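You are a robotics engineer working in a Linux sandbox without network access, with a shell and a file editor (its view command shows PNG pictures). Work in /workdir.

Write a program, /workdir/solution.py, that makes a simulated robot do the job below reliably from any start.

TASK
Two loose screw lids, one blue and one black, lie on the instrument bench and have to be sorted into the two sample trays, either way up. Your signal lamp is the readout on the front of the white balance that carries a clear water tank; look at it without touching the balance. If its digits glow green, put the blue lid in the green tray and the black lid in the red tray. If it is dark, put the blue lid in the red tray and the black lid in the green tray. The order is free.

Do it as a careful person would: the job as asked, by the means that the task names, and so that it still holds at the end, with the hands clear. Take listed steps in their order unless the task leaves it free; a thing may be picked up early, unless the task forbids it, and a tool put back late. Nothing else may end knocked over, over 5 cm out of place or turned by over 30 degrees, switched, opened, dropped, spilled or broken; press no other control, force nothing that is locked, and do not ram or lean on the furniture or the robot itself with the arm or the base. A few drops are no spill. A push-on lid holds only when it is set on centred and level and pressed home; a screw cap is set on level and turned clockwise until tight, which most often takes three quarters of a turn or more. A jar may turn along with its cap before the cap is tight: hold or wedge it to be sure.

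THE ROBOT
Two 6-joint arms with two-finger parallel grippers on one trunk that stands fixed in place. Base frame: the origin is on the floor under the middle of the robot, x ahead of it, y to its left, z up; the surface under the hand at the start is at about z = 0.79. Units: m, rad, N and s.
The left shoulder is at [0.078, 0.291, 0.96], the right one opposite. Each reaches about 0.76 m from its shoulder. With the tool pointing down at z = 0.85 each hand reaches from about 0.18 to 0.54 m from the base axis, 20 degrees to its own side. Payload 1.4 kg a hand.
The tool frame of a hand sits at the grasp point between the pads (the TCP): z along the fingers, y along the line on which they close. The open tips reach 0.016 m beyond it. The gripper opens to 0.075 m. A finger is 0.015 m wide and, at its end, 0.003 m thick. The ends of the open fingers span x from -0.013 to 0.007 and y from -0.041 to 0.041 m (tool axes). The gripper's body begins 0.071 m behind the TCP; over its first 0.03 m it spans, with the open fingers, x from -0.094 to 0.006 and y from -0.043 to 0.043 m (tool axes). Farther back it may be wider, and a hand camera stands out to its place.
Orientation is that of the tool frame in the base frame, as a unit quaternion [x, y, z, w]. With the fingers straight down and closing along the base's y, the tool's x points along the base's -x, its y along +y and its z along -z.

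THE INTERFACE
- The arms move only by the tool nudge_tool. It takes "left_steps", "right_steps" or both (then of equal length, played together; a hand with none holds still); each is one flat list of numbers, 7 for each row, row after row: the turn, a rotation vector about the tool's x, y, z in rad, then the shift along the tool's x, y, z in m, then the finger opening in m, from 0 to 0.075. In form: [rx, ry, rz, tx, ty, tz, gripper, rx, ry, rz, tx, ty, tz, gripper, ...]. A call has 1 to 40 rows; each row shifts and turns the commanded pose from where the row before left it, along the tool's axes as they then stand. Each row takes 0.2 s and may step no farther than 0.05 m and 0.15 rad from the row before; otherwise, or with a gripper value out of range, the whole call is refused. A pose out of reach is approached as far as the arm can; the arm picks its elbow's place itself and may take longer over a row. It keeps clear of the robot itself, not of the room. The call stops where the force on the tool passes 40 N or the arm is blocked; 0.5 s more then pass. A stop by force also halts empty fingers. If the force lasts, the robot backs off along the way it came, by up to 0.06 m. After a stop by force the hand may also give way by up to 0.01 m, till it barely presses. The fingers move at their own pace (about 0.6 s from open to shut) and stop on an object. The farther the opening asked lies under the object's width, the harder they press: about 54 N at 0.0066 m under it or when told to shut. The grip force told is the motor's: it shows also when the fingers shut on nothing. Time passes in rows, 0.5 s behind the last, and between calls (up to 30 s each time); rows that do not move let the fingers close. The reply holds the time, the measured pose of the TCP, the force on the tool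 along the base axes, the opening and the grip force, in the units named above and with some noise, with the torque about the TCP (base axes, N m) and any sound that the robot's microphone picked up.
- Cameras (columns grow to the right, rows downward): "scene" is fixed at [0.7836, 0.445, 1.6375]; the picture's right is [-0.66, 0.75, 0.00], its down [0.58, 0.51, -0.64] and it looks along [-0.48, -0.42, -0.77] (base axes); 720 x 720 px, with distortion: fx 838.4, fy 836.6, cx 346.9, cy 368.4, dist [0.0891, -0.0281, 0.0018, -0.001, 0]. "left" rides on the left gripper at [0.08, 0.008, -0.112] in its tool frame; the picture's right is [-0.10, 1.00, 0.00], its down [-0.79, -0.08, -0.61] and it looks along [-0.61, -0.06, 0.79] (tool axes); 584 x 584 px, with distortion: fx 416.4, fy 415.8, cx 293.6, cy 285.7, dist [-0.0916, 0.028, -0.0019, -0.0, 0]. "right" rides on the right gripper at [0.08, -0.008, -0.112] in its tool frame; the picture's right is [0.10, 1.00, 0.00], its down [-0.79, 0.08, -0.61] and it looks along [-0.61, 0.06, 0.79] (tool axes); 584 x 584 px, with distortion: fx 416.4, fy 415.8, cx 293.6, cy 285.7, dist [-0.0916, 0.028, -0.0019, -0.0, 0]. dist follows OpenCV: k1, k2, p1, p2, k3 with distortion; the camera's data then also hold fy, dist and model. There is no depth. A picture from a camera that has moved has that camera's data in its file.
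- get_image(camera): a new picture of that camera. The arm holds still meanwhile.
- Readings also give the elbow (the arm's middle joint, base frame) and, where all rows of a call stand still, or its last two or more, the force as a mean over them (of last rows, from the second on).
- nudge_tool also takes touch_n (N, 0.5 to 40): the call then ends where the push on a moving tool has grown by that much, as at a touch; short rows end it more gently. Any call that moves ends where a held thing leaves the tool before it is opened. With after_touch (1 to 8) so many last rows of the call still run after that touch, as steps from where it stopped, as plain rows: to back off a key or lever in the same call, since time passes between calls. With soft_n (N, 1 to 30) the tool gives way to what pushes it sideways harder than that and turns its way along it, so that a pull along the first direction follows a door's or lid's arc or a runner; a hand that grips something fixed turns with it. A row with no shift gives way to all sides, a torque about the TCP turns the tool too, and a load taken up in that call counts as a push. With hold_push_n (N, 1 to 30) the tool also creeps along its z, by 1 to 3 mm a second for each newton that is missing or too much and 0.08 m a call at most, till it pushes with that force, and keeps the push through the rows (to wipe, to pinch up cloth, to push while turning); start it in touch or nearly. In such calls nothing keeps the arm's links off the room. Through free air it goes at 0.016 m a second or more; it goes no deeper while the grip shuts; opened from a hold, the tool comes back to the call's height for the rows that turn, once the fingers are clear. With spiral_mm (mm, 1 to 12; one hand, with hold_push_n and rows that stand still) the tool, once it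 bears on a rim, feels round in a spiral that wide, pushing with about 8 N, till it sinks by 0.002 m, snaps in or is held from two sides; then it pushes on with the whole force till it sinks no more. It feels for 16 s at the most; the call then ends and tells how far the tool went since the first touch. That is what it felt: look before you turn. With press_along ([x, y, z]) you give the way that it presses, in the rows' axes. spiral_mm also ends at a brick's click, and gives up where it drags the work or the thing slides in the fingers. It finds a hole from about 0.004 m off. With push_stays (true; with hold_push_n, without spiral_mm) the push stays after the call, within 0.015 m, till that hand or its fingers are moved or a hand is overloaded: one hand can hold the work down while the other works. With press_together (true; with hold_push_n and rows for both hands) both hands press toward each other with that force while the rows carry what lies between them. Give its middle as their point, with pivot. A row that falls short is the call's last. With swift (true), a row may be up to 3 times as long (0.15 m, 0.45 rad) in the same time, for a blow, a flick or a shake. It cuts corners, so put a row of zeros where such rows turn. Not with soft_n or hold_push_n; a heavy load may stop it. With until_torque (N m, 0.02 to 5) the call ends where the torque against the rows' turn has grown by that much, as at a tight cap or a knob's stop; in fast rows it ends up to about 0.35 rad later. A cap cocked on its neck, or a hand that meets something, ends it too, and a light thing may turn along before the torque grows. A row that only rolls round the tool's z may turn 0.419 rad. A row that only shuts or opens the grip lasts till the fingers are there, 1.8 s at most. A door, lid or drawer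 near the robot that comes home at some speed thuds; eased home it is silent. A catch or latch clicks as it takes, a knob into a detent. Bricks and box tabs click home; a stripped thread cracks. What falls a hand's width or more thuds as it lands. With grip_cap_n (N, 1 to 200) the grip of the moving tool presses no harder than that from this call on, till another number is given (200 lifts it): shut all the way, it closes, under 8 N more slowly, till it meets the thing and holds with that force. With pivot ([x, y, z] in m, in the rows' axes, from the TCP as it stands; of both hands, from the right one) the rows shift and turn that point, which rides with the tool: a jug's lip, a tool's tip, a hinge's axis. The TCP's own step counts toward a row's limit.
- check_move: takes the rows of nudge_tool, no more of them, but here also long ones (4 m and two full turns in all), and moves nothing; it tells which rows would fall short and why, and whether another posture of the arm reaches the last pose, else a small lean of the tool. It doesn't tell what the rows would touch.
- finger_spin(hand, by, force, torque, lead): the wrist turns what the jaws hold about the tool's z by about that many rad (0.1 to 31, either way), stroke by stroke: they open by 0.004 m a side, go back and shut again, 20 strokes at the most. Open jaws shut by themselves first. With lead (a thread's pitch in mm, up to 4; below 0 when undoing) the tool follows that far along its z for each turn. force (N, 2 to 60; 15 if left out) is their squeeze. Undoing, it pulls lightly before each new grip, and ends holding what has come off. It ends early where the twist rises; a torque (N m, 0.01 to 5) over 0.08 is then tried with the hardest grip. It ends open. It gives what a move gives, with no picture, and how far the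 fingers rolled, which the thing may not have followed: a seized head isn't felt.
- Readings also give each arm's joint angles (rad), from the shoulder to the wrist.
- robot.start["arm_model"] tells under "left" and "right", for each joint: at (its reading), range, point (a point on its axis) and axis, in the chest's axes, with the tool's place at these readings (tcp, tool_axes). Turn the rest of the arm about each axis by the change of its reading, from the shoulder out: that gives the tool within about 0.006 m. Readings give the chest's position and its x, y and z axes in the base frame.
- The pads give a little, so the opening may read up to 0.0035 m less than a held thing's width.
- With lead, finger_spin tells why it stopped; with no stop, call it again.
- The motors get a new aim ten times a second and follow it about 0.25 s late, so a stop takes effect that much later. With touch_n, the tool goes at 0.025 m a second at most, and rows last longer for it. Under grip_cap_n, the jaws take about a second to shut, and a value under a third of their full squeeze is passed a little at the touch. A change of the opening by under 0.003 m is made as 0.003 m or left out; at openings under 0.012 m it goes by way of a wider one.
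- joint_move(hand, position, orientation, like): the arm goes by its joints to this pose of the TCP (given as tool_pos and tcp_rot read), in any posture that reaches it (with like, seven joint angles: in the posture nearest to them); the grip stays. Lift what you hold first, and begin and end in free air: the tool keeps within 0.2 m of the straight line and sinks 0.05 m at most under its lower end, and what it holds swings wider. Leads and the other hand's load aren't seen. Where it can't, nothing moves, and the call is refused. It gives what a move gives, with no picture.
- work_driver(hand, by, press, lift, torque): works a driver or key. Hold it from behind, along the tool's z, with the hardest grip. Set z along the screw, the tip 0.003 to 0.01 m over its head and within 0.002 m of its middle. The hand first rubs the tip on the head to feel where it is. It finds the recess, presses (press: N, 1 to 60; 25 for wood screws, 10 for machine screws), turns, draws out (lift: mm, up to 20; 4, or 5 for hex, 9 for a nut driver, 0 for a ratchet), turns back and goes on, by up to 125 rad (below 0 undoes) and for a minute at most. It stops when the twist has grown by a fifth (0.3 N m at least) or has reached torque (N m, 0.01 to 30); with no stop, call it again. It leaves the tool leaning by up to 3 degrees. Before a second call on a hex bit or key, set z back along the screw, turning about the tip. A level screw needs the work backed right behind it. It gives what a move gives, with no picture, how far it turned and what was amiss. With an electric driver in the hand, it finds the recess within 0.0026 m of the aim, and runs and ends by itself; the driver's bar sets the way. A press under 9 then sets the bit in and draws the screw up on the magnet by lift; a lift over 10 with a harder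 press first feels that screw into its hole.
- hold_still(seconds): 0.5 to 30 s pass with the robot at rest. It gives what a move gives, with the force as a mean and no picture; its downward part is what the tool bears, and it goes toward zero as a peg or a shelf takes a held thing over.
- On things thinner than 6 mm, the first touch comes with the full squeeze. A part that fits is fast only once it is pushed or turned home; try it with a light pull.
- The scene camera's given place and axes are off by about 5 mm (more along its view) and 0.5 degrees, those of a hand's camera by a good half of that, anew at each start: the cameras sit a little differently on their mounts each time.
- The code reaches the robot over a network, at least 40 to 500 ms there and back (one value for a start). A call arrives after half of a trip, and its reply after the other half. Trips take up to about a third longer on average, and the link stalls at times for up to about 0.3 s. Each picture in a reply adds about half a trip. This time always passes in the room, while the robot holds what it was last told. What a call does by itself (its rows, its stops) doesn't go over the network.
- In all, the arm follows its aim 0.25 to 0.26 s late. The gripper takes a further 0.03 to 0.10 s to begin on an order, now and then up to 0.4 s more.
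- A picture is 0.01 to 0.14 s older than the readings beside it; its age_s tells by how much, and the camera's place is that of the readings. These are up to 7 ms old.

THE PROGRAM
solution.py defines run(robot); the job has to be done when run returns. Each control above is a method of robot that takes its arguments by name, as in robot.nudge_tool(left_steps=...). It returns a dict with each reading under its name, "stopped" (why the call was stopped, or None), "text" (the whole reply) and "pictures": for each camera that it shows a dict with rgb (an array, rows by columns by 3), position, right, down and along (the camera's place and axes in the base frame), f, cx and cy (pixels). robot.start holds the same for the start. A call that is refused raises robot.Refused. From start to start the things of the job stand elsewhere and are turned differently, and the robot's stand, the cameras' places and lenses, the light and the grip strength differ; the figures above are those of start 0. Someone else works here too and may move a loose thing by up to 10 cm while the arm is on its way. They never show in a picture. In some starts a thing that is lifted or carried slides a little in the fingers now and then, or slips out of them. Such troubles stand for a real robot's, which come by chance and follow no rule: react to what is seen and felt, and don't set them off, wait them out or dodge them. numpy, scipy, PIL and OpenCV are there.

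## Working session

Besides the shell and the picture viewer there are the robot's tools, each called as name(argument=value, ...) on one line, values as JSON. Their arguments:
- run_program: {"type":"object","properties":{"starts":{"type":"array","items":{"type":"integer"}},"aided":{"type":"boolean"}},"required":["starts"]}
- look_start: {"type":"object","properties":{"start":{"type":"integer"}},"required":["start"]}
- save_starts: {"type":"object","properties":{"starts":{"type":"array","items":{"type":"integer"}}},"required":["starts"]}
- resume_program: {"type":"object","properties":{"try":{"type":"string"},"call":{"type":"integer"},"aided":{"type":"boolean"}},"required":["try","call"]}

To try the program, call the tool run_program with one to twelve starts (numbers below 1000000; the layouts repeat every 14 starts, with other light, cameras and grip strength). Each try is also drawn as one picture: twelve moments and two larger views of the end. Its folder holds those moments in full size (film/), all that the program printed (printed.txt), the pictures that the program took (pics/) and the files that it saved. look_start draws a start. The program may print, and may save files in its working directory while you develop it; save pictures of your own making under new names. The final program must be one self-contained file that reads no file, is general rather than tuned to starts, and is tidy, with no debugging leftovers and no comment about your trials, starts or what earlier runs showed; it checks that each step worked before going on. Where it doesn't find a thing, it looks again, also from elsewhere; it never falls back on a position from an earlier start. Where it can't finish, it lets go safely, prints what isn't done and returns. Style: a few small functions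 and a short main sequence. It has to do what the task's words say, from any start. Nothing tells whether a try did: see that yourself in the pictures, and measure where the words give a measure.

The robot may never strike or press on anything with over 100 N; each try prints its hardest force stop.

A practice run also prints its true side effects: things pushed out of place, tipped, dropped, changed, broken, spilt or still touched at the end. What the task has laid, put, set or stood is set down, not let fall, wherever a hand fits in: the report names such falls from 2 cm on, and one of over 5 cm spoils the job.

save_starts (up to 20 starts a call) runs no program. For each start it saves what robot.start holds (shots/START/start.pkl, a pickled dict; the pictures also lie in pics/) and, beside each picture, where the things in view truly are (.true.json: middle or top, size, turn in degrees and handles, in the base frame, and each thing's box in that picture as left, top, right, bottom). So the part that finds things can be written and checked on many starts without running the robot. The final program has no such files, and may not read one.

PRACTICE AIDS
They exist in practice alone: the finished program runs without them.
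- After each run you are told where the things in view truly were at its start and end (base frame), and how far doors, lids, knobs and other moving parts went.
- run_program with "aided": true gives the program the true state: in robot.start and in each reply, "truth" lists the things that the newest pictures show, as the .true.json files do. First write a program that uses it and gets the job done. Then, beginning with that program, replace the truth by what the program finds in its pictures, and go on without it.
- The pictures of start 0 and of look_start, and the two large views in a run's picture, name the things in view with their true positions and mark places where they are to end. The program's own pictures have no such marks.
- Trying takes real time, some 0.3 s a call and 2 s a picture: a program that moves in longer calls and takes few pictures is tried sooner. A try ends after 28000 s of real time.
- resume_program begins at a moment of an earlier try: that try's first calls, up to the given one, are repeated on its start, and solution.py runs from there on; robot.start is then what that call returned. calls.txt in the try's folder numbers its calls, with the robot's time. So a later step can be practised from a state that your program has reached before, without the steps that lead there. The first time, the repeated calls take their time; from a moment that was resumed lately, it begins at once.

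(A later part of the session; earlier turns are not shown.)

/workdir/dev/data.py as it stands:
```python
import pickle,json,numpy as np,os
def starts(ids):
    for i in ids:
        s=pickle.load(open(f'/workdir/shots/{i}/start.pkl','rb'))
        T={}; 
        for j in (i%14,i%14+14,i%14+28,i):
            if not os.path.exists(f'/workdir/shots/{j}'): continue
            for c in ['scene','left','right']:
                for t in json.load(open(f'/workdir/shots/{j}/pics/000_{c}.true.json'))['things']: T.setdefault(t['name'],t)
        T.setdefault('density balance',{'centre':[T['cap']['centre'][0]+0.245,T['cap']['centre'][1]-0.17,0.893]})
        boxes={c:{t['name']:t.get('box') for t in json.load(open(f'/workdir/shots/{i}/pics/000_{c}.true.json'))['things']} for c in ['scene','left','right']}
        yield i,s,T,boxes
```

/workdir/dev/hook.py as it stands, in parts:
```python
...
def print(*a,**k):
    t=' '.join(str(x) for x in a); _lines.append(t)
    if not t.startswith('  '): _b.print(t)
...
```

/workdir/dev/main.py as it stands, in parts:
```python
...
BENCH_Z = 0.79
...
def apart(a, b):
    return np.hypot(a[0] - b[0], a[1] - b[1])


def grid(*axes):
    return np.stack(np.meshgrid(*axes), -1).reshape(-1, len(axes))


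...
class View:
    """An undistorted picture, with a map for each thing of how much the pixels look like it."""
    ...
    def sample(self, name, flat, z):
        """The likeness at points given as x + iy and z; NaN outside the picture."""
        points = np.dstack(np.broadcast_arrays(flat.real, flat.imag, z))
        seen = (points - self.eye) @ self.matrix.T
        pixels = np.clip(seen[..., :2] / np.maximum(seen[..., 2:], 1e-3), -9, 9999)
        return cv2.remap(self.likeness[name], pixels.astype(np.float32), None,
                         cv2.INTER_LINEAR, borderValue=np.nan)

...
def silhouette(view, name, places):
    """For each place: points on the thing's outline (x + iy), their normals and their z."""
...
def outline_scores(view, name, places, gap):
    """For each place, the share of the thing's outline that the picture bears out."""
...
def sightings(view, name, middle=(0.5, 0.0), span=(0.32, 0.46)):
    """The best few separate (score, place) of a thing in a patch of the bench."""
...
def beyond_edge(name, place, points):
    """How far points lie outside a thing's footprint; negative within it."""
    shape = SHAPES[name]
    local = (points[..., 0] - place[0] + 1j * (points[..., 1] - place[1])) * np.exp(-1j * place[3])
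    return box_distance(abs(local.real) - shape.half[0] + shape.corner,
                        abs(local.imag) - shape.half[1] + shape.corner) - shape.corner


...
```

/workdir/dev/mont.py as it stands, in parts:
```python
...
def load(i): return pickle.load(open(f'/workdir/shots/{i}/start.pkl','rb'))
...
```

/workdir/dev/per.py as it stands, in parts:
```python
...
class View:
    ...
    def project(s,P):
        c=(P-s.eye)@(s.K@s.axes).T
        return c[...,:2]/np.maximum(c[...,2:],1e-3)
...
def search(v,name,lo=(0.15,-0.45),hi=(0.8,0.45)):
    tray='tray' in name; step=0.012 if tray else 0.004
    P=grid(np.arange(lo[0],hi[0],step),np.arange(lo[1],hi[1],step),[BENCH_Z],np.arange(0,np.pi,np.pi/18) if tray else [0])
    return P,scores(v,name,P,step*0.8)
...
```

```bash
cd /workdir; sed -n 1,100p runs/008_start10/log.txt | cut -c1-250 | sed -E 's/ +/ /g'
```

```text
 #1 t=2.2 left rows=7 [0.2888, 0.3022, 1.0193] lean 25 w 0.0 g 45.8 F [3.5, 0.1, 3.0] 
 #2 t=4.7 right rows=7 [0.2855, -0.3025, 1.0185] lean 24 w 0.0 g 46.2 F [4.1, 0.7, 2.9] 
 readout (True, array([ 0.5358, -0.3104, 0.79 , 6.2805]))
 readout None
 readout (True, array([ 0.5309, -0.2955, 0.79 , 0.0503]))
The readout glows.
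 note blue lid [ 0.397 -0.179] err mm [-3 -9 0]; black lid [ 0.386 -0.048] err mm [-4 -8 0]; green tray [ 0.583 -0.092] err mm [-2 -7 0]; red tray [0.367 0.145] err mm [-3 -7 0]; bottle [0.679 0.278] err mm [-5 -3 0]
 note blue lid [ 0.397 -0.179] err mm [-3 -9 0]; black lid [ 0.426 -0.029] err mm [36 11 0]; green tray [ 0.583 -0.092] err mm [-2 -7 0]; red tray [0.367 0.145] err mm [-3 -7 0]; bottle [0.679 0.278] err mm [-5 -3 0]
 plan left 77 cost 2.34 [ 0.5875 -0.0833 0.794 ] yaw 0 lean 40
 plan left 1 cost 0.00 [ 0.3966 -0.1793 0.79 ] yaw 0 lean 35
 plan right 77 cost 0.49 [ 0.5923 -0.0966 0.794 ] yaw -15 lean 30
 plan right 1 cost 0.00 [ 0.3966 -0.1793 0.79 ] yaw 0 lean 30
 plan right 1 cost 0.00 [ 0.3966 -0.1793 0.79 ] yaw 0 lean 30
 #9 t=21.2 right rows=8 [0.3881, -0.1841, 0.8817] lean 31 w 0.075 g 0.0 F [-3.5, -2.8, 0.9] 
 #10 t=22.4 right rows=1 [0.3896, -0.1818, 0.8738] lean 30 w 0.075 g 0.1 F [-3.7, -1.9, 0.2] 
 look right blue lid 20 [ 0.4017 -0.1604 0.8043 0. ] err mm [ 2 10 14] rel [ 6. 19. -64.]
 #12 t=24.5 right rows=1 [0.3958, -0.1615, 0.8669] lean 30 w 0.075 g 0.0 F [-4.3, -2.6, 0.2] 
 look right blue lid 3 [ 0.4003 -0.1582 0.8027 0. ] err mm [ 0 12 13] rel [ -2. 1. -59.]
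 #14 t=27.3 right rows=5 [0.4, -0.1593, 0.8359] lean 31 w 0.075 g 0.0 F [2.6, 0.7, 1.9] 
 #15 t=29.0 right rows=3 [0.3942, -0.1607, 0.83] lean 30 w 0.075 g 0.0 F [-0.3, -1.0, 1.4] 
 #16 t=30.4 right rows=2 [0.3939, -0.1596, 0.8253] lean 30 w 0.075 g 0.0 F [-0.3, -0.4, 2.2] 
 #17 t=31.7 right rows=2 [0.3952, -0.1597, 0.8186] lean 30 w 0.075 g 0.0 F [0.1, 1.1, 2.8] 
 #18 t=33.2 right rows=2 [0.3947, -0.1599, 0.8176] lean 30 w 0.0749 g 0.1 F [1.9, 0.9, 9.2] 
 lower -> -2.5 mm xy err [0. 1.]
 look right blue lid 5 [ 0.3957 -0.1609 0.8009 0. ] err mm [-4 9 11] rel [ -5. -4. -11.]
 #20 t=37.2 right rows=3 [0.3954, -0.1579, 0.8177] lean 31 w 0.0458 g 23.6 F [-1.8, -0.9, 6.0] 
 #21 t=39.2 right rows=5 [0.3906, -0.1605, 0.8686] lean 29 w 0.0458 g 23.2 F [-0.5, -0.4, -2.8] 
 plan right 77 cost 0.24 [ 0.5923 -0.0966 0.794 ] yaw -15 lean 30
 #22 t=41.8 right rows=7 [0.5871, -0.0988, 0.8907] lean 31 w 0.0458 g 23.3 F [-13.2, -5.3, -3.0] 
 #23 t=43.1 right rows=1 [0.5866, -0.0968, 0.8852] lean 30 w 0.0458 g 23.1 F [-10.3, -4.8, -1.7] 
 look right green tray None [ 0.5833 -0.0924 0.79 1.1359] err mm [-2 -7 0] rel [-10. 4. -90.]
 note black lid [ 0.38 -0.048] err mm [-10 -8 0]; green tray [ 0.584 -0.092] err mm [-1 -7 0]; red tray [0.367 0.145] err mm [-3 -7 0]; bottle [0.679 0.278] err mm [-5 -3 0]
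 plan right 77 cost 0.25 [ 0.5927 -0.0966 0.794 ] yaw -15 lean 30
 look right green tray None [ 0.5836 -0.0923 0.79 1.1262] err mm [-1 -7 0] rel [-10. 4. -90.]
 note black lid [ 0.38 -0.048] err mm [-10 -8 0]; green tray [ 0.584 -0.092] err mm [-1 -7 0]; red tray [0.367 0.145] err mm [-3 -7 0]; bottle [0.679 0.278] err mm [-5 -3 0]
 plan right 77 cost 0.26 [ 0.5926 -0.0965 0.794 ] yaw -15 lean 30
 look right green tray None [ 0.5836 -0.0922 0.79 1.1232] err mm [-1 -7 0] rel [-10. 4. -90.]
 note black lid [ 0.38 -0.048] err mm [-10 -8 0]; green tray [ 0.584 -0.092] err mm [-1 -7 0]; red tray [0.367 0.145] err mm [-3 -7 0]; bottle [0.679 0.278] err mm [-5 -3 0]
 plan right 77 cost 0.25 [ 0.5926 -0.0967 0.794 ] yaw -15 lean 30
 look right green tray None [ 0.5836 -0.0924 0.79 1.1262] err mm [-1 -7 0] rel [-10. 4. -90.]
 note black lid [ 0.38 -0.048] err mm [-10 -8 0]; green tray [ 0.583 -0.093] err mm [-2 -8 0]; red tray [0.367 0.145] err mm [-3 -7 0]; bottle [0.679 0.278] err mm [-5 -3 0]
 plan right 77 cost 0.24 [ 0.5924 -0.0969 0.794 ] yaw -15 lean 30
 look right green tray None [ 0.5834 -0.0926 0.79 1.1302] err mm [-2 -8 0] rel [-10. 3. -90.]
 note black lid [ 0.38 -0.048] err mm [-10 -8 0]; green tray [ 0.584 -0.092] err mm [-1 -7 0]; red tray [0.367 0.145] err mm [-3 -7 0]; bottle [0.679 0.278] err mm [-5 -3 0]
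 plan right 77 cost 0.26 [ 0.5927 -0.0963 0.794 ] yaw -15 lean 30
 look right green tray None [ 0.5837 -0.092 0.79 1.1215] err mm [-1 -7 0] rel [-10. 4. -90.]
 note black lid [0.394 0.068] err mm [ 4 108 0]; green tray [ 0.583 -0.092] err mm [-2 -7 0]; red tray [0.367 0.145] err mm [-3 -7 0]; bottle [0.679 0.278] err mm [-5 -3 0]
Trying again: could not set the blue lid down
 plan right 240 cost 0.03 [ 0.38 -0.03 0.79] yaw 0 lean 15
 #48 t=84.5 right rows=8 [0.3767, -0.0332, 0.871] lean 14 w 0.045 g 22.2 F [4.3, 2.3, -0.8] 
 #49 t=85.6 right rows=1 [0.3766, -0.0337, 0.8778] lean 15 w 0.045 g 23.1 F [6.8, 6.1, -0.7] 
 #50 t=88.2 right rows=8 [0.3778, -0.0319, 0.8345] lean 16 w 0.045 g 23.0 F [1.7, 0.7, 6.3] 
 #51 t=89.6 right rows=2 [0.3773, -0.0318, 0.8338] lean 16 w 0.045 g 22.9 F [-4.6, -2.1, 7.5] 
 #52 t=91.1 right rows=2 [0.3771, -0.0311, 0.8333] lean 16 w 0.045 g 23.0 F [-5.1, -3.0, 9.0] 
 lower -> 26.0 mm xy err [1. 2.]
 #53 t=92.8 right rows=4 [0.3721, -0.036, 0.8552] lean 12 w 0.045 g 23.3 F [0.0, -0.4, -3.2] 
 plan right 240 cost 0.03 [ 0.38 -0.03 0.79] yaw 0 lean 15
 #54 t=94.7 right rows=1 [0.3781, -0.033, 0.877] lean 15 w 0.045 g 23.0 F [5.1, 3.8, -0.4] 
 #55 t=97.3 right rows=8 [0.3794, -0.0295, 0.8349] lean 17 w 0.045 g 23.5 F [-0.8, -0.9, 3.4] 
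 #56 t=98.7 right rows=2 [0.3791, -0.0297, 0.8344] lean 17 w 0.045 g 22.9 F [-4.0, -2.7, 4.5] 
 #57 t=100.2 right rows=2 [0.3798, -0.0306, 0.8339] lean 16 w 0.045 g 22.6 F [-2.1, -1.3, 5.6] 
 lower -> 26.6 mm xy err [4. 3.]
 #58 t=102.2 right rows=4 [0.3706, -0.0389, 0.8571] lean 12 w 0.045 g 22.8 F [-1.9, -0.9, -3.2] 
 plan right 240 cost 0.03 [ 0.38 -0.03 0.79] yaw 0 lean 15
 #59 t=104.3 right rows=1 [0.3756, -0.0328, 0.8806] lean 15 w 0.045 g 23.1 F [5.4, 3.0, -1.2] 
 #60 t=106.9 right rows=8 [0.3815, -0.0282, 0.8348] lean 17 w 0.045 g 22.8 F [0.6, -0.1, 5.0] 
 #61 t=108.5 right rows=3 [0.3812, -0.0286, 0.834] lean 17 w 0.045 g 22.8 F [-1.2, -2.1, 4.8] 
 #62 t=110.2 right rows=3 [0.3808, -0.0285, 0.8336] lean 17 w 0.045 g 23.0 F [-1.8, -1.0, 6.7] 
 lower -> 26.3 mm xy err [5. 5.]
 #63 t=112.0 right rows=4 [0.369, -0.0395, 0.857] lean 12 w 0.045 g 22.4 F [3.9, 4.0, -2.6] 
 plan right 240 cost 0.03 [ 0.38 -0.03 0.79] yaw 0 lean 15
 #64 t=113.8 right rows=1 [0.3764, -0.0333, 0.8782] lean 15 w 0.045 g 22.6 F [-1.1, -2.4, -2.7] 
 #65 t=116.5 right rows=8 [0.3816, -0.0282, 0.8348] lean 17 w 0.045 g 22.5 F [0.8, 0.2, 2.2] 
 #66 t=118.1 right rows=3 [0.3812, -0.0272, 0.8344] lean 17 w 0.045 g 22.5 F [3.9, 3.1, 6.7] 
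 #67 t=119.8 right rows=3 [0.3807, -0.0289, 0.8336] lean 17 w 0.045 g 22.6 F [-0.9, -1.9, 5.9] 
 lower -> 26.3 mm xy err [4. 4.]
 #68 t=121.7 right rows=4 [0.3672, -0.0407, 0.8577] lean 11 w 0.045 g 22.0 F [1.4, 0.6, -2.2] 
 plan right 240 cost 0.03 [ 0.38 -0.03 0.79] yaw 0 lean 15
 #69 t=123.8 right rows=1 [0.3767, -0.0325, 0.8794] lean 15 w 0.045 g 21.8 F [3.8, 2.6, -1.4] 
 #70 t=126.5 right rows=8 [0.3803, -0.0289, 0.8318] lean 17 w 0.045 g 22.6 F [2.4, 1.0, 3.2] 
 #71 t=128.1 right rows=3 [0.3811, -0.0304, 0.8316] lean 17 w 0.045 g 22.5 F [-2.5, -1.5, 2.4] 
 #72 t=129.7 right rows=3 [0.381, -0.0304, 0.8304] lean 16 w 0.045 g 22.1 F [-1.1, -0.8, 4.9] 
 lower -> 23.1 mm xy err [5. 3.]
 #73 t=131.6 right rows=4 [0.3715, -0.0385, 0.8612] lean 11 w 0.045 g 22.9 F [-0.6, -0.1, -2.8] 
 plan right 240 cost 0.03 [ 0.38 -0.03 0.79] yaw 0 lean 15
 #74 t=133.5 right rows=1 [0.3788, -0.0332, 0.884] lean 16 w 0.045 g 22.2 F [0.2, 0.4, -1.5] 
 #75 t=134.9 right rows=1 [0.3775, -0.0322, 0.8821] lean 16 w 0.045 g 23.0 F [-5.1, -5.6, -1.4] 
 #76 t=136.2 right rows=1 [0.3772, -0.0311, 0.8802] lean 16 w 0.045 g 22.1 F [-1.5, -3.2, 1.3] 
 #77 t=138.8 right rows=8 [0.3751, -0.0333, 0.8296] lean 15 w 0.045 g 22.4 F [-0.2, 0.1, 8.0] 
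 #78 t=140.3 right rows=2 [0.3754, -0.0336, 0.8292] lean 15 w 0.045 g 22.3 F [-1.9, -0.1, 9.1] 
 #79 t=141.7 right rows=2 [0.3753, -0.0334, 0.8286] lean 15 w 0.045 g 22.3 F [-2.5, -0.8, 11.2] 
 lower -> 21.3 mm xy err [-1. -0.]
 #80 t=143.5 right rows=3 [0.3754, -0.0329, 0.8133] lean 15 w 0.0598 g 0.0 F [-2.8, -1.5, 4.1] 
 #81 t=145.5 right rows=5 [0.3724, -0.0357, 0.8656] lean 14 w 0.0598 g 0.1 F [1.5, 0.2, -2.3] 
 #82 t=148.9 right rows=11 [0.2867, -0.3034, 1.0157] lean 25 w 0.0 g 0.1 F [-2.4, 3.2, -3.8] 
 note blue lid [ 0.367 -0.056] err mm [-10 -7 3] tilt 33; black lid [ 0.405 -0.074] err mm [ 44 -10 0]; green tray [ 0.583 -0.092] err mm [-2 -7 0]; red tray [0.367 0.144] err mm [-3 -8 0]; bottle [0.679 0.278] err mm [-5 -3 0]
 plan left 77 cost 0.00 [0.367 0.1445 0.794 ] yaw 0 lean 15
 plan left 1 cost 0.14 [ 0.4048 -0.0742 0.79 ] yaw 15 lean 20
 plan right 77 cost 0.68 [0.3526 0.1306 0.794 ] yaw -15 lean 20
 plan right 1 cost 1.19 [ 0.4048 -0.0742 0.79 ] yaw -45 lean 10
```

View /workdir/runs/008_start10/film.png

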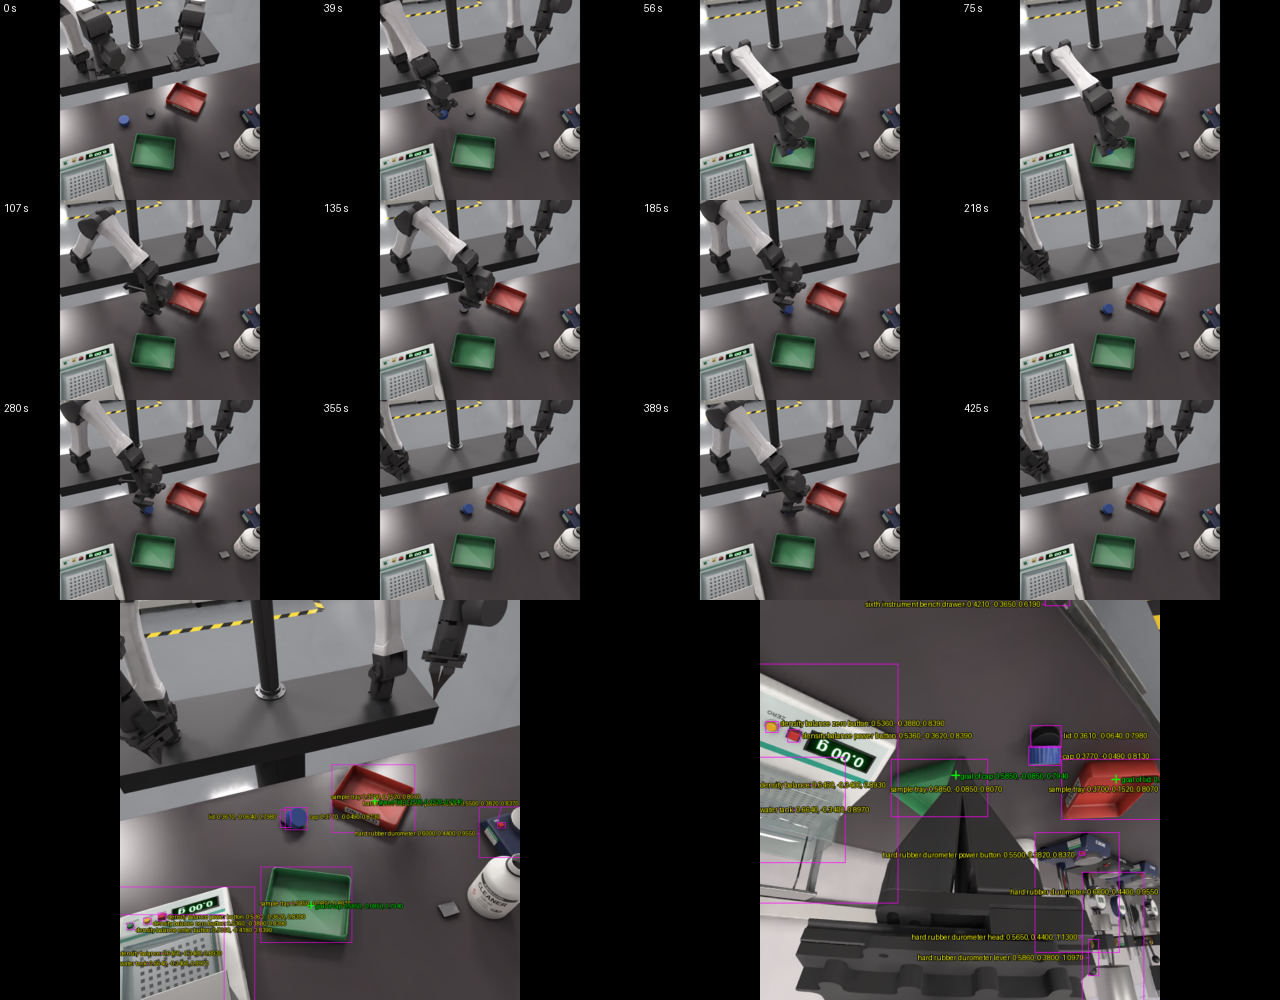

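```bash
cd /workdir; grep -nE "note|Trying|look|stopp|force" runs/008_start10/log.txt | sed -n 17,200p | sed -E 's/; green tray.*//; s/ +/ /g' | cut -c1-170; tail -12 runs/008_start10/log.txt | cut -c1-200; ls runs/008_start10/pics | grep png | tr '\n' ' ' | cut -c1-600
```

```text
47: note black lid [0.394 0.068] err mm [ 4 108 0]
48:Trying again: could not set the blue lid down
96: note blue lid [ 0.367 -0.056] err mm [-10 -7 3] tilt 33; black lid [ 0.405 -0.074] err mm [ 44 -10 0]
104: look left black lid None [ 0.4048 -0.0742 0.79 0. ] err mm [ 44 -10 0] rel [ -0. 1. -81.]
105:Trying again: the black lid is not where it was seen
108: note blue lid [ 0.367 -0.056] err mm [-10 -7 3] tilt 33; black lid [0.296 0.129] err mm [-65 193 0]
116: look right blue lid 78 [0.4047 0.0129 0.7816 0. ] err mm [28 62 -5] tilt 33 rel [ 39. 70. -89.]
120: look right blue lid 52 [ 0.3747 -0.0296 0.7983 0. ] err mm [-2 19 11] tilt 33 rel [-32. -43. -66.]
124: look right blue lid 42 [0.3975 0.0056 0.778 0. ] err mm [20 55 -9] tilt 33 rel [ 23. 36. -102.]
128: look right blue lid 41 [ 0.3735 -0.0273 0.7961 0. ] err mm [-3 22 9] tilt 33 rel [-24. -32. -61.]
132: look right blue lid 39 [ 0.4074 -0.0088 0.7799 0. ] err mm [30 40 -7] tilt 33 rel [ 33. 18. -99.]
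133:Trying again: could not get the fingers round the blue lid
136: note blue lid [ 0.367 -0.055] err mm [-10 -6 3] tilt 33; black lid [0.295 0.128] err mm [-66 192 0]
141: look left black lid None [0.2947 0.128 0.79 0. ] err mm [-66 192 0] rel [ 48. -35. -131.]
142: look left red tray 14 [0.3652 0.1593 0.7748 0.7761] err mm [ -5 7 -15] rel [ 119. -3. -146.]
151: look left black lid None [0.2947 0.128 0.79 0. ] err mm [-66 192 0] rel [ -2. 1. -79.]
152:Trying again: the black lid is not where it was seen
155: note blue lid [ 0.367 -0.056] err mm [-10 -7 3] tilt 33; black lid [0.392 0.067] err mm [ 31 131 0]
162: look right blue lid 76 [0.4034 0.0114 0.7815 0. ] err mm [26 60 -5] tilt 33 rel [ 38. 68. -93.]
165: look right blue lid 50 [ 0.3743 -0.0287 0.7976 0. ] err mm [-3 20 11] tilt 33 rel [-31. -41. -67.]
169: look right blue lid 42 [ 0.4101 -0.0073 0.7774 0. ] err mm [ 33 42 -10] tilt 33 rel [ 37. 21. -102.]
173: look right blue lid 37 [0.3747 0.0051 0.7799 0. ] err mm [-2 54 -7] tilt 33 rel [-37. 10. -81.]
176: look right blue lid 26 [ 0.3728 -0.021 0.7963 0. ] err mm [-4 28 9] tilt 33 rel [ -4. -22. -66.]
177:Trying again: could not get the fingers round the blue lid
180: note blue lid [ 0.367 -0.056] err mm [-10 -7 3] tilt 33; black lid [0.393 0.068] err mm [ 32 132 0]
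188: look right black lid None [0.3928 0.0678 0.79 0. ] err mm [ 32 132 0] rel [ -1. 0. -80.]
189:Trying again: the black lid is not where it was seen
192: note blue lid [ 0.367 -0.055] err mm [-10 -6 3] tilt 33; black lid [ 0.517 -0.131] err mm [156 -67 0]
199: look right blue lid 76 [0.4038 0.0113 0.7818 0. ] err mm [27 60 -5] tilt 33 rel [ 39. 69. -93.]
203: look right blue lid 50 [ 0.3738 -0.0283 0.798 0. ] err mm [-3 21 11] tilt 33 rel [-31. -41. -66.]
207: look right blue lid 43 [ 0.4114 -0.0065 0.777 0. ] err mm [ 34 42 -10] tilt 33 rel [ 40. 24. -99.]
211: look right blue lid 33 [ 0.3785 -0.0034 0.7835 0. ] err mm [ 1 46 -3] tilt 33 rel [-33. 3. -75.]
214: look right blue lid 14 [ 0.3809 -0.0169 0.7936 0. ] err mm [ 4 32 7] tilt 33 rel [ -1. -12. -70.]
217: look right blue lid 5 [ 0.3802 -0.0223 0.8028 0. ] err mm [ 3 27 16] tilt 33 rel [ -0. -6. -47.]
224: look right blue lid 32 [0.3901 0.0077 0.7872 0. ] err mm [13 57 0] tilt 33 rel [ 8. 30. -27.]
225:Trying again: could not get the fingers round the blue lid
228: note blue lid [ 0.367 -0.055] err mm [-10 -6 3] tilt 33; black lid [ 0.519 -0.132] err mm [158 -68 0]
236: look left black lid 122 [ 0.5325 -0.2532 0.7796 0. ] err mm [ 172 -189 -10] rel [ 16. -122. -89.]
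238:Trying again: the left hand has no room or reach for the next step
241: note blue lid [ 0.367 -0.056] err mm [-10 -7 3] tilt 33; black lid [ 0.519 -0.133] err mm [158 -69 0]
248: look right blue lid 75 [0.4024 0.0107 0.7822 0. ] err mm [25 60 -5] tilt 33 rel [ 34. 68. -93.]
251: look right blue lid 47 [ 0.3742 -0.0274 0.7965 0. ] err mm [-3 22 10] tilt 33 rel [-30. -39. -70.]
255: look right blue lid 37 [0.3958 0.0031 0.7805 0. ] err mm [19 52 -6] tilt 33 rel [ 22. 32. -98.]
259: look right blue lid 37 [ 0.3742 -0.0267 0.7959 0. ] err mm [-3 22 9] tilt 33 rel [-21. -30. -67.]
263: look right blue lid 39 [0.3968 0.0049 0.7781 0. ] err mm [20 54 -9] tilt 33 rel [ 23. 33. -100.]
264:Trying again: could not get the fingers round the blue lid
267: note blue lid [ 0.367 -0.056] err mm [-10 -7 3] tilt 33; black lid [ 0.52 -0.133] err mm [159 -69 0]
274: look right black lid None [ 0.5201 -0.1329 0.79 0. ] err mm [159 -69 0] rel [ -0. 3. -85.]
275:Trying again: the black lid is not where it was seen
277: note blue lid [ 0.367 -0.056] err mm [-10 -7 3] tilt 33; black lid [0.44 0.111] err mm [ 79 175 0]
285: look right blue lid 76 [0.4031 0.011 0.7828 0. ] err mm [26 60 -4] tilt 33 rel [ 36. 67. -88.]
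289: look right blue lid 49 [ 0.3742 -0.0285 0.7974 0. ] err mm [-3 20 10] tilt 33 rel [-30. -42. -70.]
293: look right blue lid 42 [ 0.41 -0.0071 0.7772 0. ] err mm [ 33 42 -10] tilt 33 rel [ 36. 22. -103.]
296: look right blue lid 30 [0.3813 0.0004 0.7808 0. ] err mm [ 4 49 -6] tilt 33 rel [-26. 7. -83.]
299: look right blue lid 24 [ 0.3734 -0.0223 0.795 0. ] err mm [-4 27 8] tilt 33 rel [-10. -22. -69.]
300:Trying again: could not get the fingers round the blue lid
303: note blue lid [ 0.367 -0.056] err mm [-10 -7 3] tilt 33
306: note blue lid [ 0.367 -0.055] err mm [-10 -6 3] tilt 33; black lid [ 0.695 -0.178] err mm [ 334 -114 0]
313: #233 t=419.2 right rows=15 [0.6602, -0.1892, 0.8839] lean 46 w 0.075 g 0.1 F [-0.5, 1.4, -0.2] stopped in row 15 (right hand): the force on the tool passed its limit
315:Trying again: the right arm was stopped on its way
  plan left 77 cost 0.00 [0.3677 0.1454 0.794 ] yaw 0 lean 15
  plan left 1 cost inf [ 0.6945 -0.1777  0.79  ] yaw -90 lean 0
  plan right 77 cost 0.67 [0.3532 0.1316 0.794 ] yaw -15 lean 20
  plan right 1 cost 11.96 [ 0.6945 -0.1777  0.79  ] yaw -30 lean 45
  #232 t=414.9 left rows=4 [0.2861, 0.3042, 1.0191] lean 26 w 0.0 g 45.6 F [2.1, 0.5, 1.8]  
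  plan right 1 cost 11.96 [ 0.6945 -0.1777  0.79  ] yaw -30 lean 45
  #233 t=419.2 right rows=15 [0.6602, -0.1892, 0.8839] lean 46 w 0.075 g 0.1 F [-0.5, 1.4, -0.2] stopped in row 15 (right hand): the force on the tool passed its limit at 40 N (the readings are from a
  #234 t=420.8 right rows=3 [0.6604, -0.189, 0.8841] lean 46 w 0.075 g 0.1 F [-2.2, -0.6, -0.4]  
Trying again: the right arm was stopped on its way
Not done: the blue lid is not in the green tray.
Not done: the black lid is not in the red tray.
  #235 t=425.1 right rows=14 [0.2872, -0.3077, 1.0177] lean 26 w 0.0 g 11.2 F [-1.4, 1.2, -2.4]  
000_left.png 000_right.png 000_scene.png 003_scene.png 004_right.png 005_left.png 006_scene.png 007_right.png 008_left.png 012_right.png 014_right.png 022_right.png 028_right.png 029_scene.png 030_right.png 031_left.png 032_right.png 034_scene.png 035_right.png 036_left.png 037_right.png 039_scene.png 040_right.png 041_left.png 042_right.png 044_scene.png 045_right.png 046_left.png 047_right.png 049_scene.png 050_right.png 051_left.png 052_right.png 054_scene.png 055_right.png 056_left.png 102_scene.png 103_right.png 104_left.png 108_left.png 111_scene.png 112_right.png 113_left.png 117_right.
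```

```bash
cd /workdir; python - <<'E'
import cv2,numpy as np
d='runs/008_start10/pics/'
ims=[cv2.imread(d+n+'.png') for n in('028_right','006_scene','007_right','008_left','108_left','117_right')]
ims=[cv2.resize(i,(480,480),interpolation=cv2.INTER_AREA) for i in ims]
cv2.imwrite('/tmp/a.png',np.vstack([np.hstack(ims[:3]),np.hstack(ims[3:])]))
E
cat runs/008_start10/pics/028_right.json | head -c 700; cat dev/ov.py; sed -n 305,313p runs/008_start10/log.txt | cut -c1-300
```

```text
{"position": [0.4636, -0.1173, 0.9416], "right": [-0.1888, 0.9808, -0.0478], "down": [0.3606, 0.1145, 0.9256], "along": [0.9134, 0.1575, -0.3753], "f": 416.4, "cx": 293.6, "cy": 285.7, "fy": 415.8, "dist": [-0.0916, 0.028, -0.0019, -0.0, 0], "model": "radial", "age_s": 0.04}import pickle,cv2,numpy as np,sys
def project(p,P):
    P=np.asarray(P,float)
    c=(P-p['position'])@np.array([p['right'],p['down'],p['along']]).T
    K=np.array([[p['f'],0,p['cx']],[0,p['fy'],p['cy']],[0,0,1]])
    return cv2.projectPoints(c.reshape(-1,3),np.zeros(3),np.zeros(3),K,np.array(p['dist'],float))[0].reshape(-1,2)
def overlay(p,truth):
    im=p['rgb'][:,:,::-1].copy()
    a=np.linspace(0,2*np.pi,40)
    for t in truth:
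        if t['name'] in('cap','lid'):
            r=t['size'][0]/2
            for z in t['foot_top_z']:
                P=np.c_[t['centre'][0]+r*np.cos(a),t['centre'][1]+r*np.sin(a),0*a+z]
                if ((P-p['position'])@p['along']).min()>0.03: cv2.polylines(im,[project(p,P).astype(np.int32)],True,(0,255,255),1)
        if t['name']=='sample tray':
            y=np.radians(t['yaw']);c,s=np.cos(y),np.sin(y)
            q=np.array([[1,1],[1,-1],[-1,-1],[-1,1]])*[.085,.065]@np.array([[c,s],[-s,c]])+t['centre'][:2]
            P=np.c_[q,[.825]*4]
            if ((P-p['position'])@p['along']).min()>0.05: cv2.polylines(im,[project(p,P).astype(np.int32)],True,(0,255,255),1)
    return im
def sheet(ims,out,cols=3,size=584):
    ims=[cv2.resize(i,(size,size),interpolation=cv2.INTER_AREA) for i in ims]
    while len(ims)%cols: ims.append(np.zeros_like(ims[0]))
    cv2.imwrite(out,np.vstack([np.hstack(ims[k:k+cols]) for k in range(0,len(ims),cols)]))
if __name__=='__main__':
    log=pickle.load(open(sys.argv[1],'rb'))
    sheet([overlay(a['pictures'][h],a['truth']) for h,a,b in log],'dev/m1.png',4,480)
    sheet([overlay(b['pictures']['scene'],b['truth']) for h,a,b in (log[2],log[6],log[8])],'dev/m2.png',3,640)
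  #228 t=407.1 right rows=4 [0.2858, -0.3082, 1.0174] lean 30 w 0.0 g 7.5 F [0.4, 1.3, -1.1]  
  note blue lid [ 0.367 -0.055] err mm [-10  -6   3] tilt 33; black lid [ 0.695 -0.178] err mm [ 334 -114    0]; green tray [ 0.583 -0.092] err mm [-2 -7  0]; red tray [0.368 0.145] err mm [-2 -7  0]; bottle [0.679 0.278] err mm [-5 -3  0]
  plan left 77 cost 0.00 [0.3677 0.1454 0.794 ] yaw 0 lean 15
  plan left 1 cost inf [ 0.6945 -0.1777  0.79  ] yaw -90 lean 0
  plan right 77 cost 0.67 [0.3532 0.1316 0.794 ] yaw -15 lean 20
  plan right 1 cost 11.96 [ 0.6945 -0.1777  0.79  ] yaw -30 lean 45
  #232 t=414.9 left rows=4 [0.2861, 0.3042, 1.0191] lean 26 w 0.0 g 45.6 F [2.1, 0.5, 1.8]  
  plan right 1 cost 11.96 [ 0.6945 -0.1777  0.79  ] yaw -30 lean 45
  #233 t=419.2 right rows=15 [0.6602, -0.1892, 0.8839] lean 46 w 0.075 g 0.1 F [-0.5, 1.4, -0.2] stopped in row 15 (right hand): the force on the tool passed its limit at 40 N (the readings are from after the stop); t 
```

View /tmp/a.png

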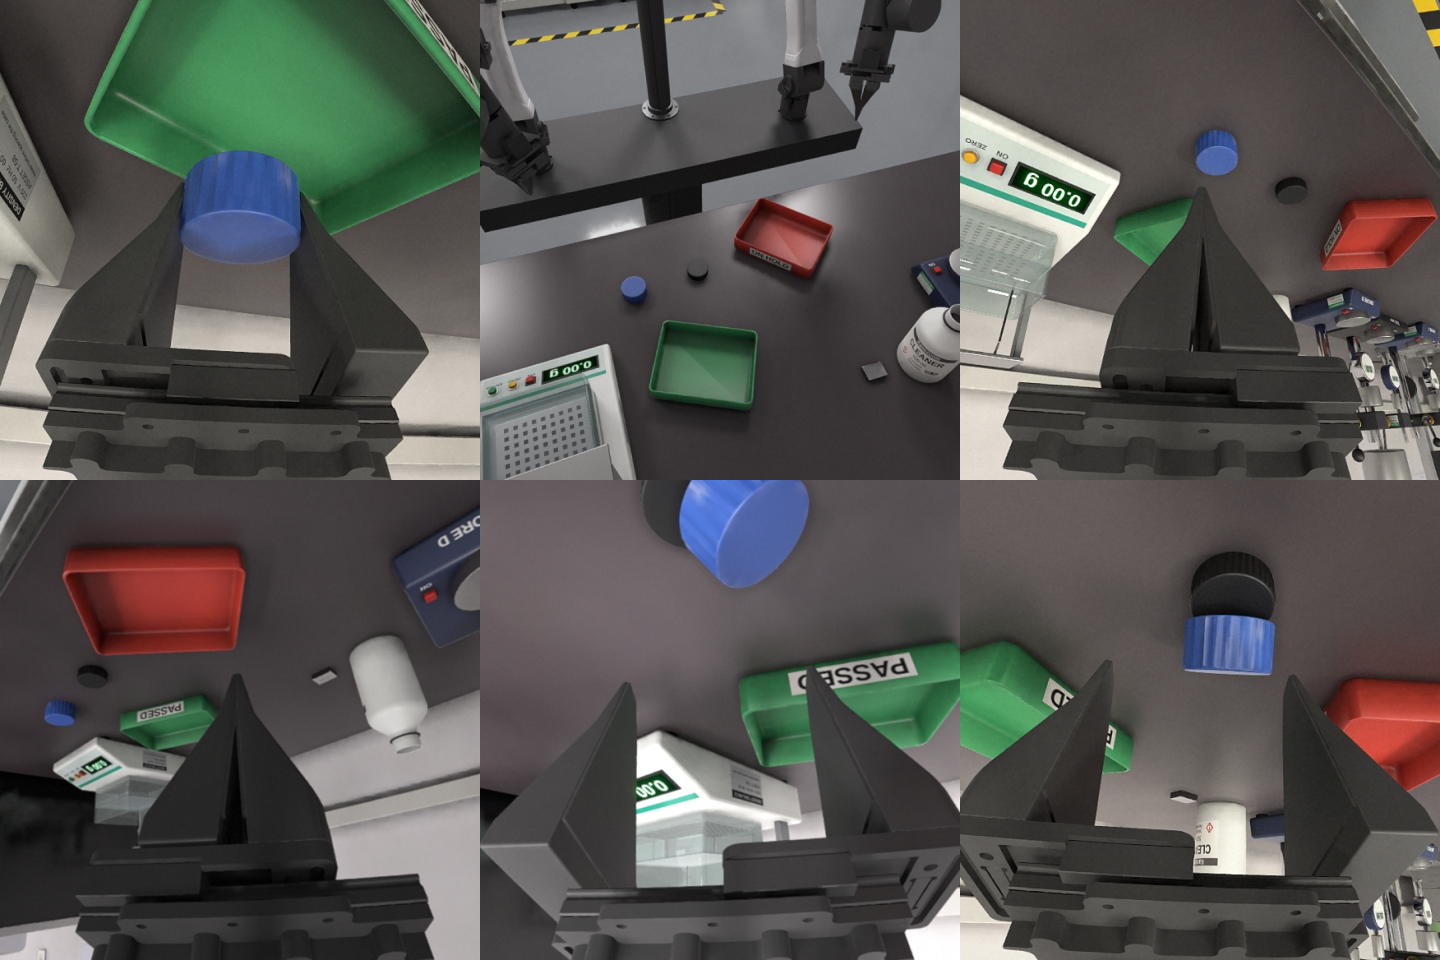

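```bash
cd /workdir; python dev/clear.py runs/008_start*; python - <<'E'
import sys; sys.path.insert(0,'dev')
from data import *; from main import *; from ov import project
np.set_printoptions(suppress=True,precision=3,linewidth=200)
_,s,T,B=next(starts([10]))
for n in('density balance','water tank'): print({k:v for k,v in T[n].items() if k!='box'})
import cv2
def pic(d,n):
    j=json.load(open(f'{d}/pics/{n}.json')); j['rgb']=cv2.imread(f'{d}/pics/{n}.png')[:,:,::-1]; return j
d='runs/008_start10'
for n in('006_scene','007_right','008_left','054_scene','055_right','056_left'):
    p=pic(d,n); v=View({'pictures':{n[4:]:p}},n[4:])
    print(n,[(round(float(sc),2),pl[:2],project(p,[pl[:3]])[0].astype(int)) for sc,pl in sightings(v,'black lid')])
L=pickle.load(open(d+'/moves.pkl','rb'))
for n,h,o in L[-5:]: print(n,h,o['right_tool_pos'],o['right_tcp_rot'],o['right_elbow'])
E
```

```text
runs/008_start10 balance/hand 26(#233r) tank/hand -8(#235r)
runs/008_start12 balance/hand 66(#19r)
runs/008_start13 balance/hand 78(#19r)
runs/008_start7 balance/hand 58(#42r) tank/hand 64(#47r)
runs/008_start9 
{'name': 'density balance', 'centre': [0.645, -0.34, 0.893], 'size': [0.21, 0.29, 0.206], 'yaw': -90.0, 'tilt': 0, 'foot_top_z': [0.79, 0.996]}
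{'name': 'water tank', 'centre': [0.66, -0.34, 0.897], 'size': [0.15, 0.13, 0.085], 'yaw': -90.0, 'tilt': 0, 'foot_top_z': [0.855, 0.94]}
006_scene [(0.68, array([0.392, 0.068]), array([407, 389])), (0.63, array([ 0.52 , -0.132]), array([291, 512])), (0.63, array([0.292, 0.132]), array([424, 326])), (0.62, array([ 0.384, -0.048]), array([325, 406]))]
007_right [(0.96, array([ 0.428, -0.028]), array([400, 228]))]
008_left [(1.0, array([ 0.38 , -0.048]), array([113, 233])), (0.55, array([ 0.528, -0.252]), array([131, 314]))]
054_scene [(0.67, array([ 0.556, -0.04 ]), array([372, 517])), (0.67, array([0.392, 0.068]), array([407, 389])), (0.65, array([0.296, 0.128]), array([423, 328])), (0.63, array([0.336, 0.088]), array([407, 355]))]
055_right []
056_left [(0.95, array([ 0.38 , -0.048]), array([114, 234])), (0.56, array([ 0.58 , -0.384]), array([120, 340])), (0.56, array([ 0.744, -0.352]), array([195, 354]))]
228 right [0.2858, -0.3082, 1.0174] [-0.481, 0.837, 0.125, 0.229] [0.006, -0.2879, 1.213]
232 left [0.286, -0.3084, 1.0177] [-0.481, 0.837, 0.125, 0.229] [0.006, -0.2879, 1.213]
233 right [0.6602, -0.1892, 0.8839] [0.156, 0.906, -0.086, 0.385] [0.29, -0.2351, 1.1071]
234 right [0.6604, -0.189, 0.8841] [0.156, 0.906, -0.085, 0.385] [0.29, -0.2351, 1.1071]
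235 right [0.2872, -0.3077, 1.0177] [-0.294, 0.929, 0.067, 0.215] [-0.0108, -0.2902, 1.2079]
```

```bash
cd /workdir; cat > dev/ev4.py <<'E'
# black lid: true and false scores under different ways of scoring
import sys,glob,re; sys.path.insert(0,'/workdir/dev')
from data import *; from main import *; import main, cv2
from multiprocessing import Pool
def pic(d,n):
    j=json.load(open(f'{d}/pics/{n}.json')); j['rgb']=np.ascontiguousarray(cv2.imread(f'{d}/pics/{n}.png')[:,:,::-1]); return j
items=[]
TT={i:T for i,s,T,B in starts(range(14))}
for i in range(40): items.append((f'shots/{i}','000_scene',i%14))
for d in sorted(glob.glob('runs/00[5-9]_*')):
    k=int(re.search(r'start(\d+)',d).group(1))%14
    ns=sorted(os.path.basename(f)[:-4] for f in glob.glob(d+'/pics/*.png'))[3:6]
    items+=[(d,n,k) for n in ns]
def job(it):
    d,n,k=it; T=TT[k]; v=View({'pictures':{n[4:]:pic(d,n)}},n[4:]); b=T['density balance']['centre']
    places=grid(np.arange(.18,.82,.004),np.arange(-.46,.46,.004),[BENCH_Z],[0])
    places=places[beyond_edge('balance',np.array([b[0],b[1],0,0]),places)>0]
    C=[]
    for part in np.array_split(places,6):
        e,nn,z=silhouette(v,'black lid',part); i,o=(v.sample('black lid',e+g*nn,z) for g in(-.00315,.00315)); C.append(np.nan_to_num(np.clip(i-o,-1,1)))
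    C=np.concatenate(C); near=apart(places.T,T['lid']['centre'])<(0.03 if 'scene' in n else 0.07)
    pm=np.minimum(C[:,:16],C[:,16:]).mean(1); Q=C.reshape(-1,8,4).mean(2); pq=np.minimum(Q[:,:4],Q[:,4:]).mean(1)
    low=np.sort(Q,1)[:,:4].mean(1)
    return [(S[near].max(),S[~near].max()) for S in(C.mean(1),pm,pq,low)]
if __name__=='__main__':
    R=np.array(Pool(4).map(job,items))
    for tag,sel in(('scene',[('scene' in i[1]) for i in items]),('hand',[('scene' not in i[1]) for i in items])):
        r=R[sel]
        for k,nm in enumerate(('mean','pairmin','pairsector','lowhalf')):
            print(tag,nm,'true',np.round(np.sort(r[:,k,0])[:9],2),'false',np.round(np.sort(r[:,k,1])[::-1][:9],2),'inverted',int((r[:,k,1]>r[:,k,0]).sum()),'/',len(r))
    for it,r in zip(items,R):
        if r[2,0]<0.6 or r[2,1]>0.5: print(it,np.round(r[2],2))
E
nproc; time python dev/ev4.py
```

```text
2
scene mean true [0.35 0.62 0.69 0.69 0.69 0.69 0.7  0.71 0.71] false [0.99 0.94 0.91 0.91 0.9  0.87 0.87 0.82 0.82] inverted 12 / 55
scene pairmin true [0.15 0.26 0.38 0.4  0.4  0.4  0.41 0.41 0.44] false [0.98 0.88 0.84 0.82 0.82 0.78 0.77 0.76 0.76] inverted 18 / 55
scene pairsector true [0.18 0.31 0.44 0.44 0.44 0.45 0.47 0.48 0.49] false [0.98 0.88 0.84 0.84 0.83 0.82 0.81 0.76 0.76] inverted 18 / 55
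scene lowhalf true [0.13 0.31 0.44 0.44 0.44 0.45 0.47 0.48 0.49] false [0.98 0.88 0.82 0.82 0.8  0.76 0.73 0.67 0.67] inverted 16 / 55
hand mean true [0.64 0.73 0.78 0.8  0.82 0.83 0.87 0.93 0.94] false [0.69 0.67 0.66 0.65 0.65 0.65 0.64 0.64 0.63] inverted 0 / 30
hand pairmin true [0.45 0.53 0.6  0.69 0.71 0.71 0.73 0.87 0.88] false [0.53 0.51 0.48 0.47 0.47 0.46 0.44 0.44 0.42] inverted 1 / 30
hand pairsector true [0.46 0.53 0.6  0.69 0.71 0.72 0.75 0.87 0.9 ] false [0.57 0.55 0.54 0.53 0.52 0.52 0.52 0.49 0.48] inverted 1 / 30
hand lowhalf true [0.39 0.46 0.56 0.69 0.69 0.71 0.75 0.87 0.88] false [0.5  0.48 0.47 0.46 0.44 0.43 0.41 0.4  0.4 ] inverted 0 / 30
('shots/0', '000_scene', 0) [0.96 0.76]
('shots/1', '000_scene', 1) [1.   0.65]
('shots/2', '000_scene', 2) [0.99 0.56]
('shots/3', '000_scene', 3) [0.6  0.53]
('shots/4', '000_scene', 4) [0.72 0.81]
('shots/8', '000_scene', 8) [0.76 0.82]
('shots/9', '000_scene', 9) [0.64 0.53]
('shots/10', '000_scene', 10) [0.44 0.52]
('shots/11', '000_scene', 11) [0.97 0.59]
('shots/12', '000_scene', 12) [1.   0.64]
('shots/13', '000_scene', 13) [0.97 0.64]
('shots/14', '000_scene', 0) [0.56 0.57]
('shots/15', '000_scene', 1) [0.47 0.61]
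('shots/16', '000_scene', 2) [0.94 0.52]
('shots/18', '000_scene', 4) [0.49 0.98]
('shots/19', '000_scene', 5) [0.65 0.56]
('shots/20', '000_scene', 6) [0.96 0.84]
('shots/22', '000_scene', 8) [0.97 0.84]
('shots/23', '000_scene', 9) [0.81 0.65]
('shots/25', '000_scene', 11) [0.86 0.54]
('shots/26', '000_scene', 12) [0.45 0.46]
('shots/27', '000_scene', 13) [0.67 0.54]
('shots/28', '000_scene', 0) [0.99 0.6 ]
('shots/29', '000_scene', 1) [0.49 0.56]
('shots/30', '000_scene', 2) [0.53 0.66]
('shots/31', '000_scene', 3) [0.5  0.75]
('shots/32', '000_scene', 4) [0.54 0.66]
('shots/34', '000_scene', 6) [0.93 0.62]
('shots/35', '000_scene', 7) [1.   0.57]
('shots/36', '000_scene', 8) [0.93 0.53]
('shots/37', '000_scene', 9) [0.91 0.83]
('shots/39', '000_scene', 11) [0.5  0.67]
('runs/005_start11', '005_left', 11) [0.98 0.52]
('runs/006_start0', '003_scene', 0) [0.66 0.76]
('runs/006_start1', '003_scene', 1) [0.9  0.67]
('runs/006_start2', '003_scene', 2) [0.73 0.61]
('runs/006_start2', '004_right', 2) [0.99 0.55]
('runs/006_start5', '005_left', 5) [0.99 0.57]
('runs/007_start3', '003_scene', 3) [0.44 0.55]
('runs/007_start4', '003_scene', 4) [0.55 0.6 ]
('runs/007_start6', '003_scene', 6) [0.92 0.58]
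('runs/007_start7', '003_scene', 7) [0.84 0.53]
('runs/007_start7', '004_right', 7) [1.   0.53]
('runs/007_start8', '003_scene', 8) [0.48 0.88]
('runs/007_start8', '004_right', 8) [0.96 0.54]
('runs/008_start10', '003_scene', 10) [0.31 0.51]
('runs/008_start12', '003_scene', 12) [1.   0.65]
('runs/008_start12', '004_right', 12) [0.69 0.52]
('runs/008_start13', '003_scene', 13) [0.18 0.64]
('runs/008_start13', '005_left', 13) [0.53 0.36]
('runs/008_start7', '003_scene', 7) [0.85 0.56]
('runs/008_start7', '004_right', 7) [1.   0.52]
('runs/008_start9', '003_scene', 9) [0.44 0.38]
('runs/008_start9', '005_left', 9) [0.46 0.48]
real	0m11.210s
user	0m19.237s
sys	0m1.998s
```

```bash
cd /workdir; cat > dev/ev5.py <<'E'
import sys; sys.path.insert(0,'/workdir/dev')
from ev4 import *
def job(it):
    d,n,k=it; T=TT[k]; v=View({'pictures':{n[4:]:pic(d,n)}},n[4:]); b=T['density balance']['centre']
    r,g,bl=cv2.split(v.log_rgb); v.likeness.update(rg=r-g,bg=bl-g,lum=g)
    G=grid(np.arange(.3,.7,.01),np.arange(-.3,.3,.01))@[1,1j]
    rg,bg,lum=(v.sample(q,G[None],BENCH_Z)[0] for q in('rg','bg','lum')); ok=abs(rg)<0.4
    med=[np.nanmedian(q[ok]) for q in(rg,bg,lum)]
    places=grid(np.arange(.18,.82,.004),np.arange(-.46,.46,.004),[BENCH_Z],[0])
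    places=places[beyond_edge('balance',np.array([b[0],b[1],0,0]),places)>0]
    S=outline_scores(v,'black lid',places,.00315); out=[]
    for _ in range(5):
        p=places[S.argmax()]; sc=S.max(); S[apart(places.T,p)<0.05]=0
        if sc<0.45: break
        true=apart(p,T['lid']['centre'])<(0.03 if 'scene' in n else 0.07)
        e,nn,z=silhouette(v,'black lid',p[None])
        ins=[np.nanmedian(v.sample(q,e-np.array([[.004],[.009],[.015]])*nn,z))-m for q,m in zip(('rg','bg','lum'),med)]
        out.append((true,'scene' in n,sc,*ins,*med,*p[:2]))
    return out
if __name__=='__main__':
    R=np.array(sum(Pool(2).map(job,items),[]),float); np.save('/tmp/R.npy',R)
    import matplotlib; matplotlib.use('Agg'); import matplotlib.pyplot as P
    f,ax=P.subplots(2,3,figsize=(13,7))
    for row,sc in enumerate((1,0)):
        for t,c in((0,'r'),(1,'b')):
            q=R[(R[:,0]==t)&(R[:,1]==sc)]
            ax[row,0].plot(q[:,3],q[:,5],c+'.'); ax[row,1].plot(q[:,3],q[:,2],c+'.'); ax[row,2].plot(q[:,9],q[:,10],c+'.')
        ax[row,0].set(xlabel='d rg',ylabel='d lum',xlim=(-.3,.2)); ax[row,1].set(xlabel='d rg',ylabel='score',xlim=(-.3,.2))
    P.tight_layout(); P.savefig('/tmp/a.png',dpi=80); print(np.percentile(R[:,6:9],[0,10,50,90,100],axis=0))
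E
python dev/ev5.py
```

```text
Traceback (most recent call last):
  File "/workdir/dev/ev5.py", line 22, in <module>
    import matplotlib; matplotlib.use('Agg'); import matplotlib.pyplot as P
    ^^^^^^^^^^^^^^^^^
ModuleNotFoundError: No module named 'matplotlib'
```

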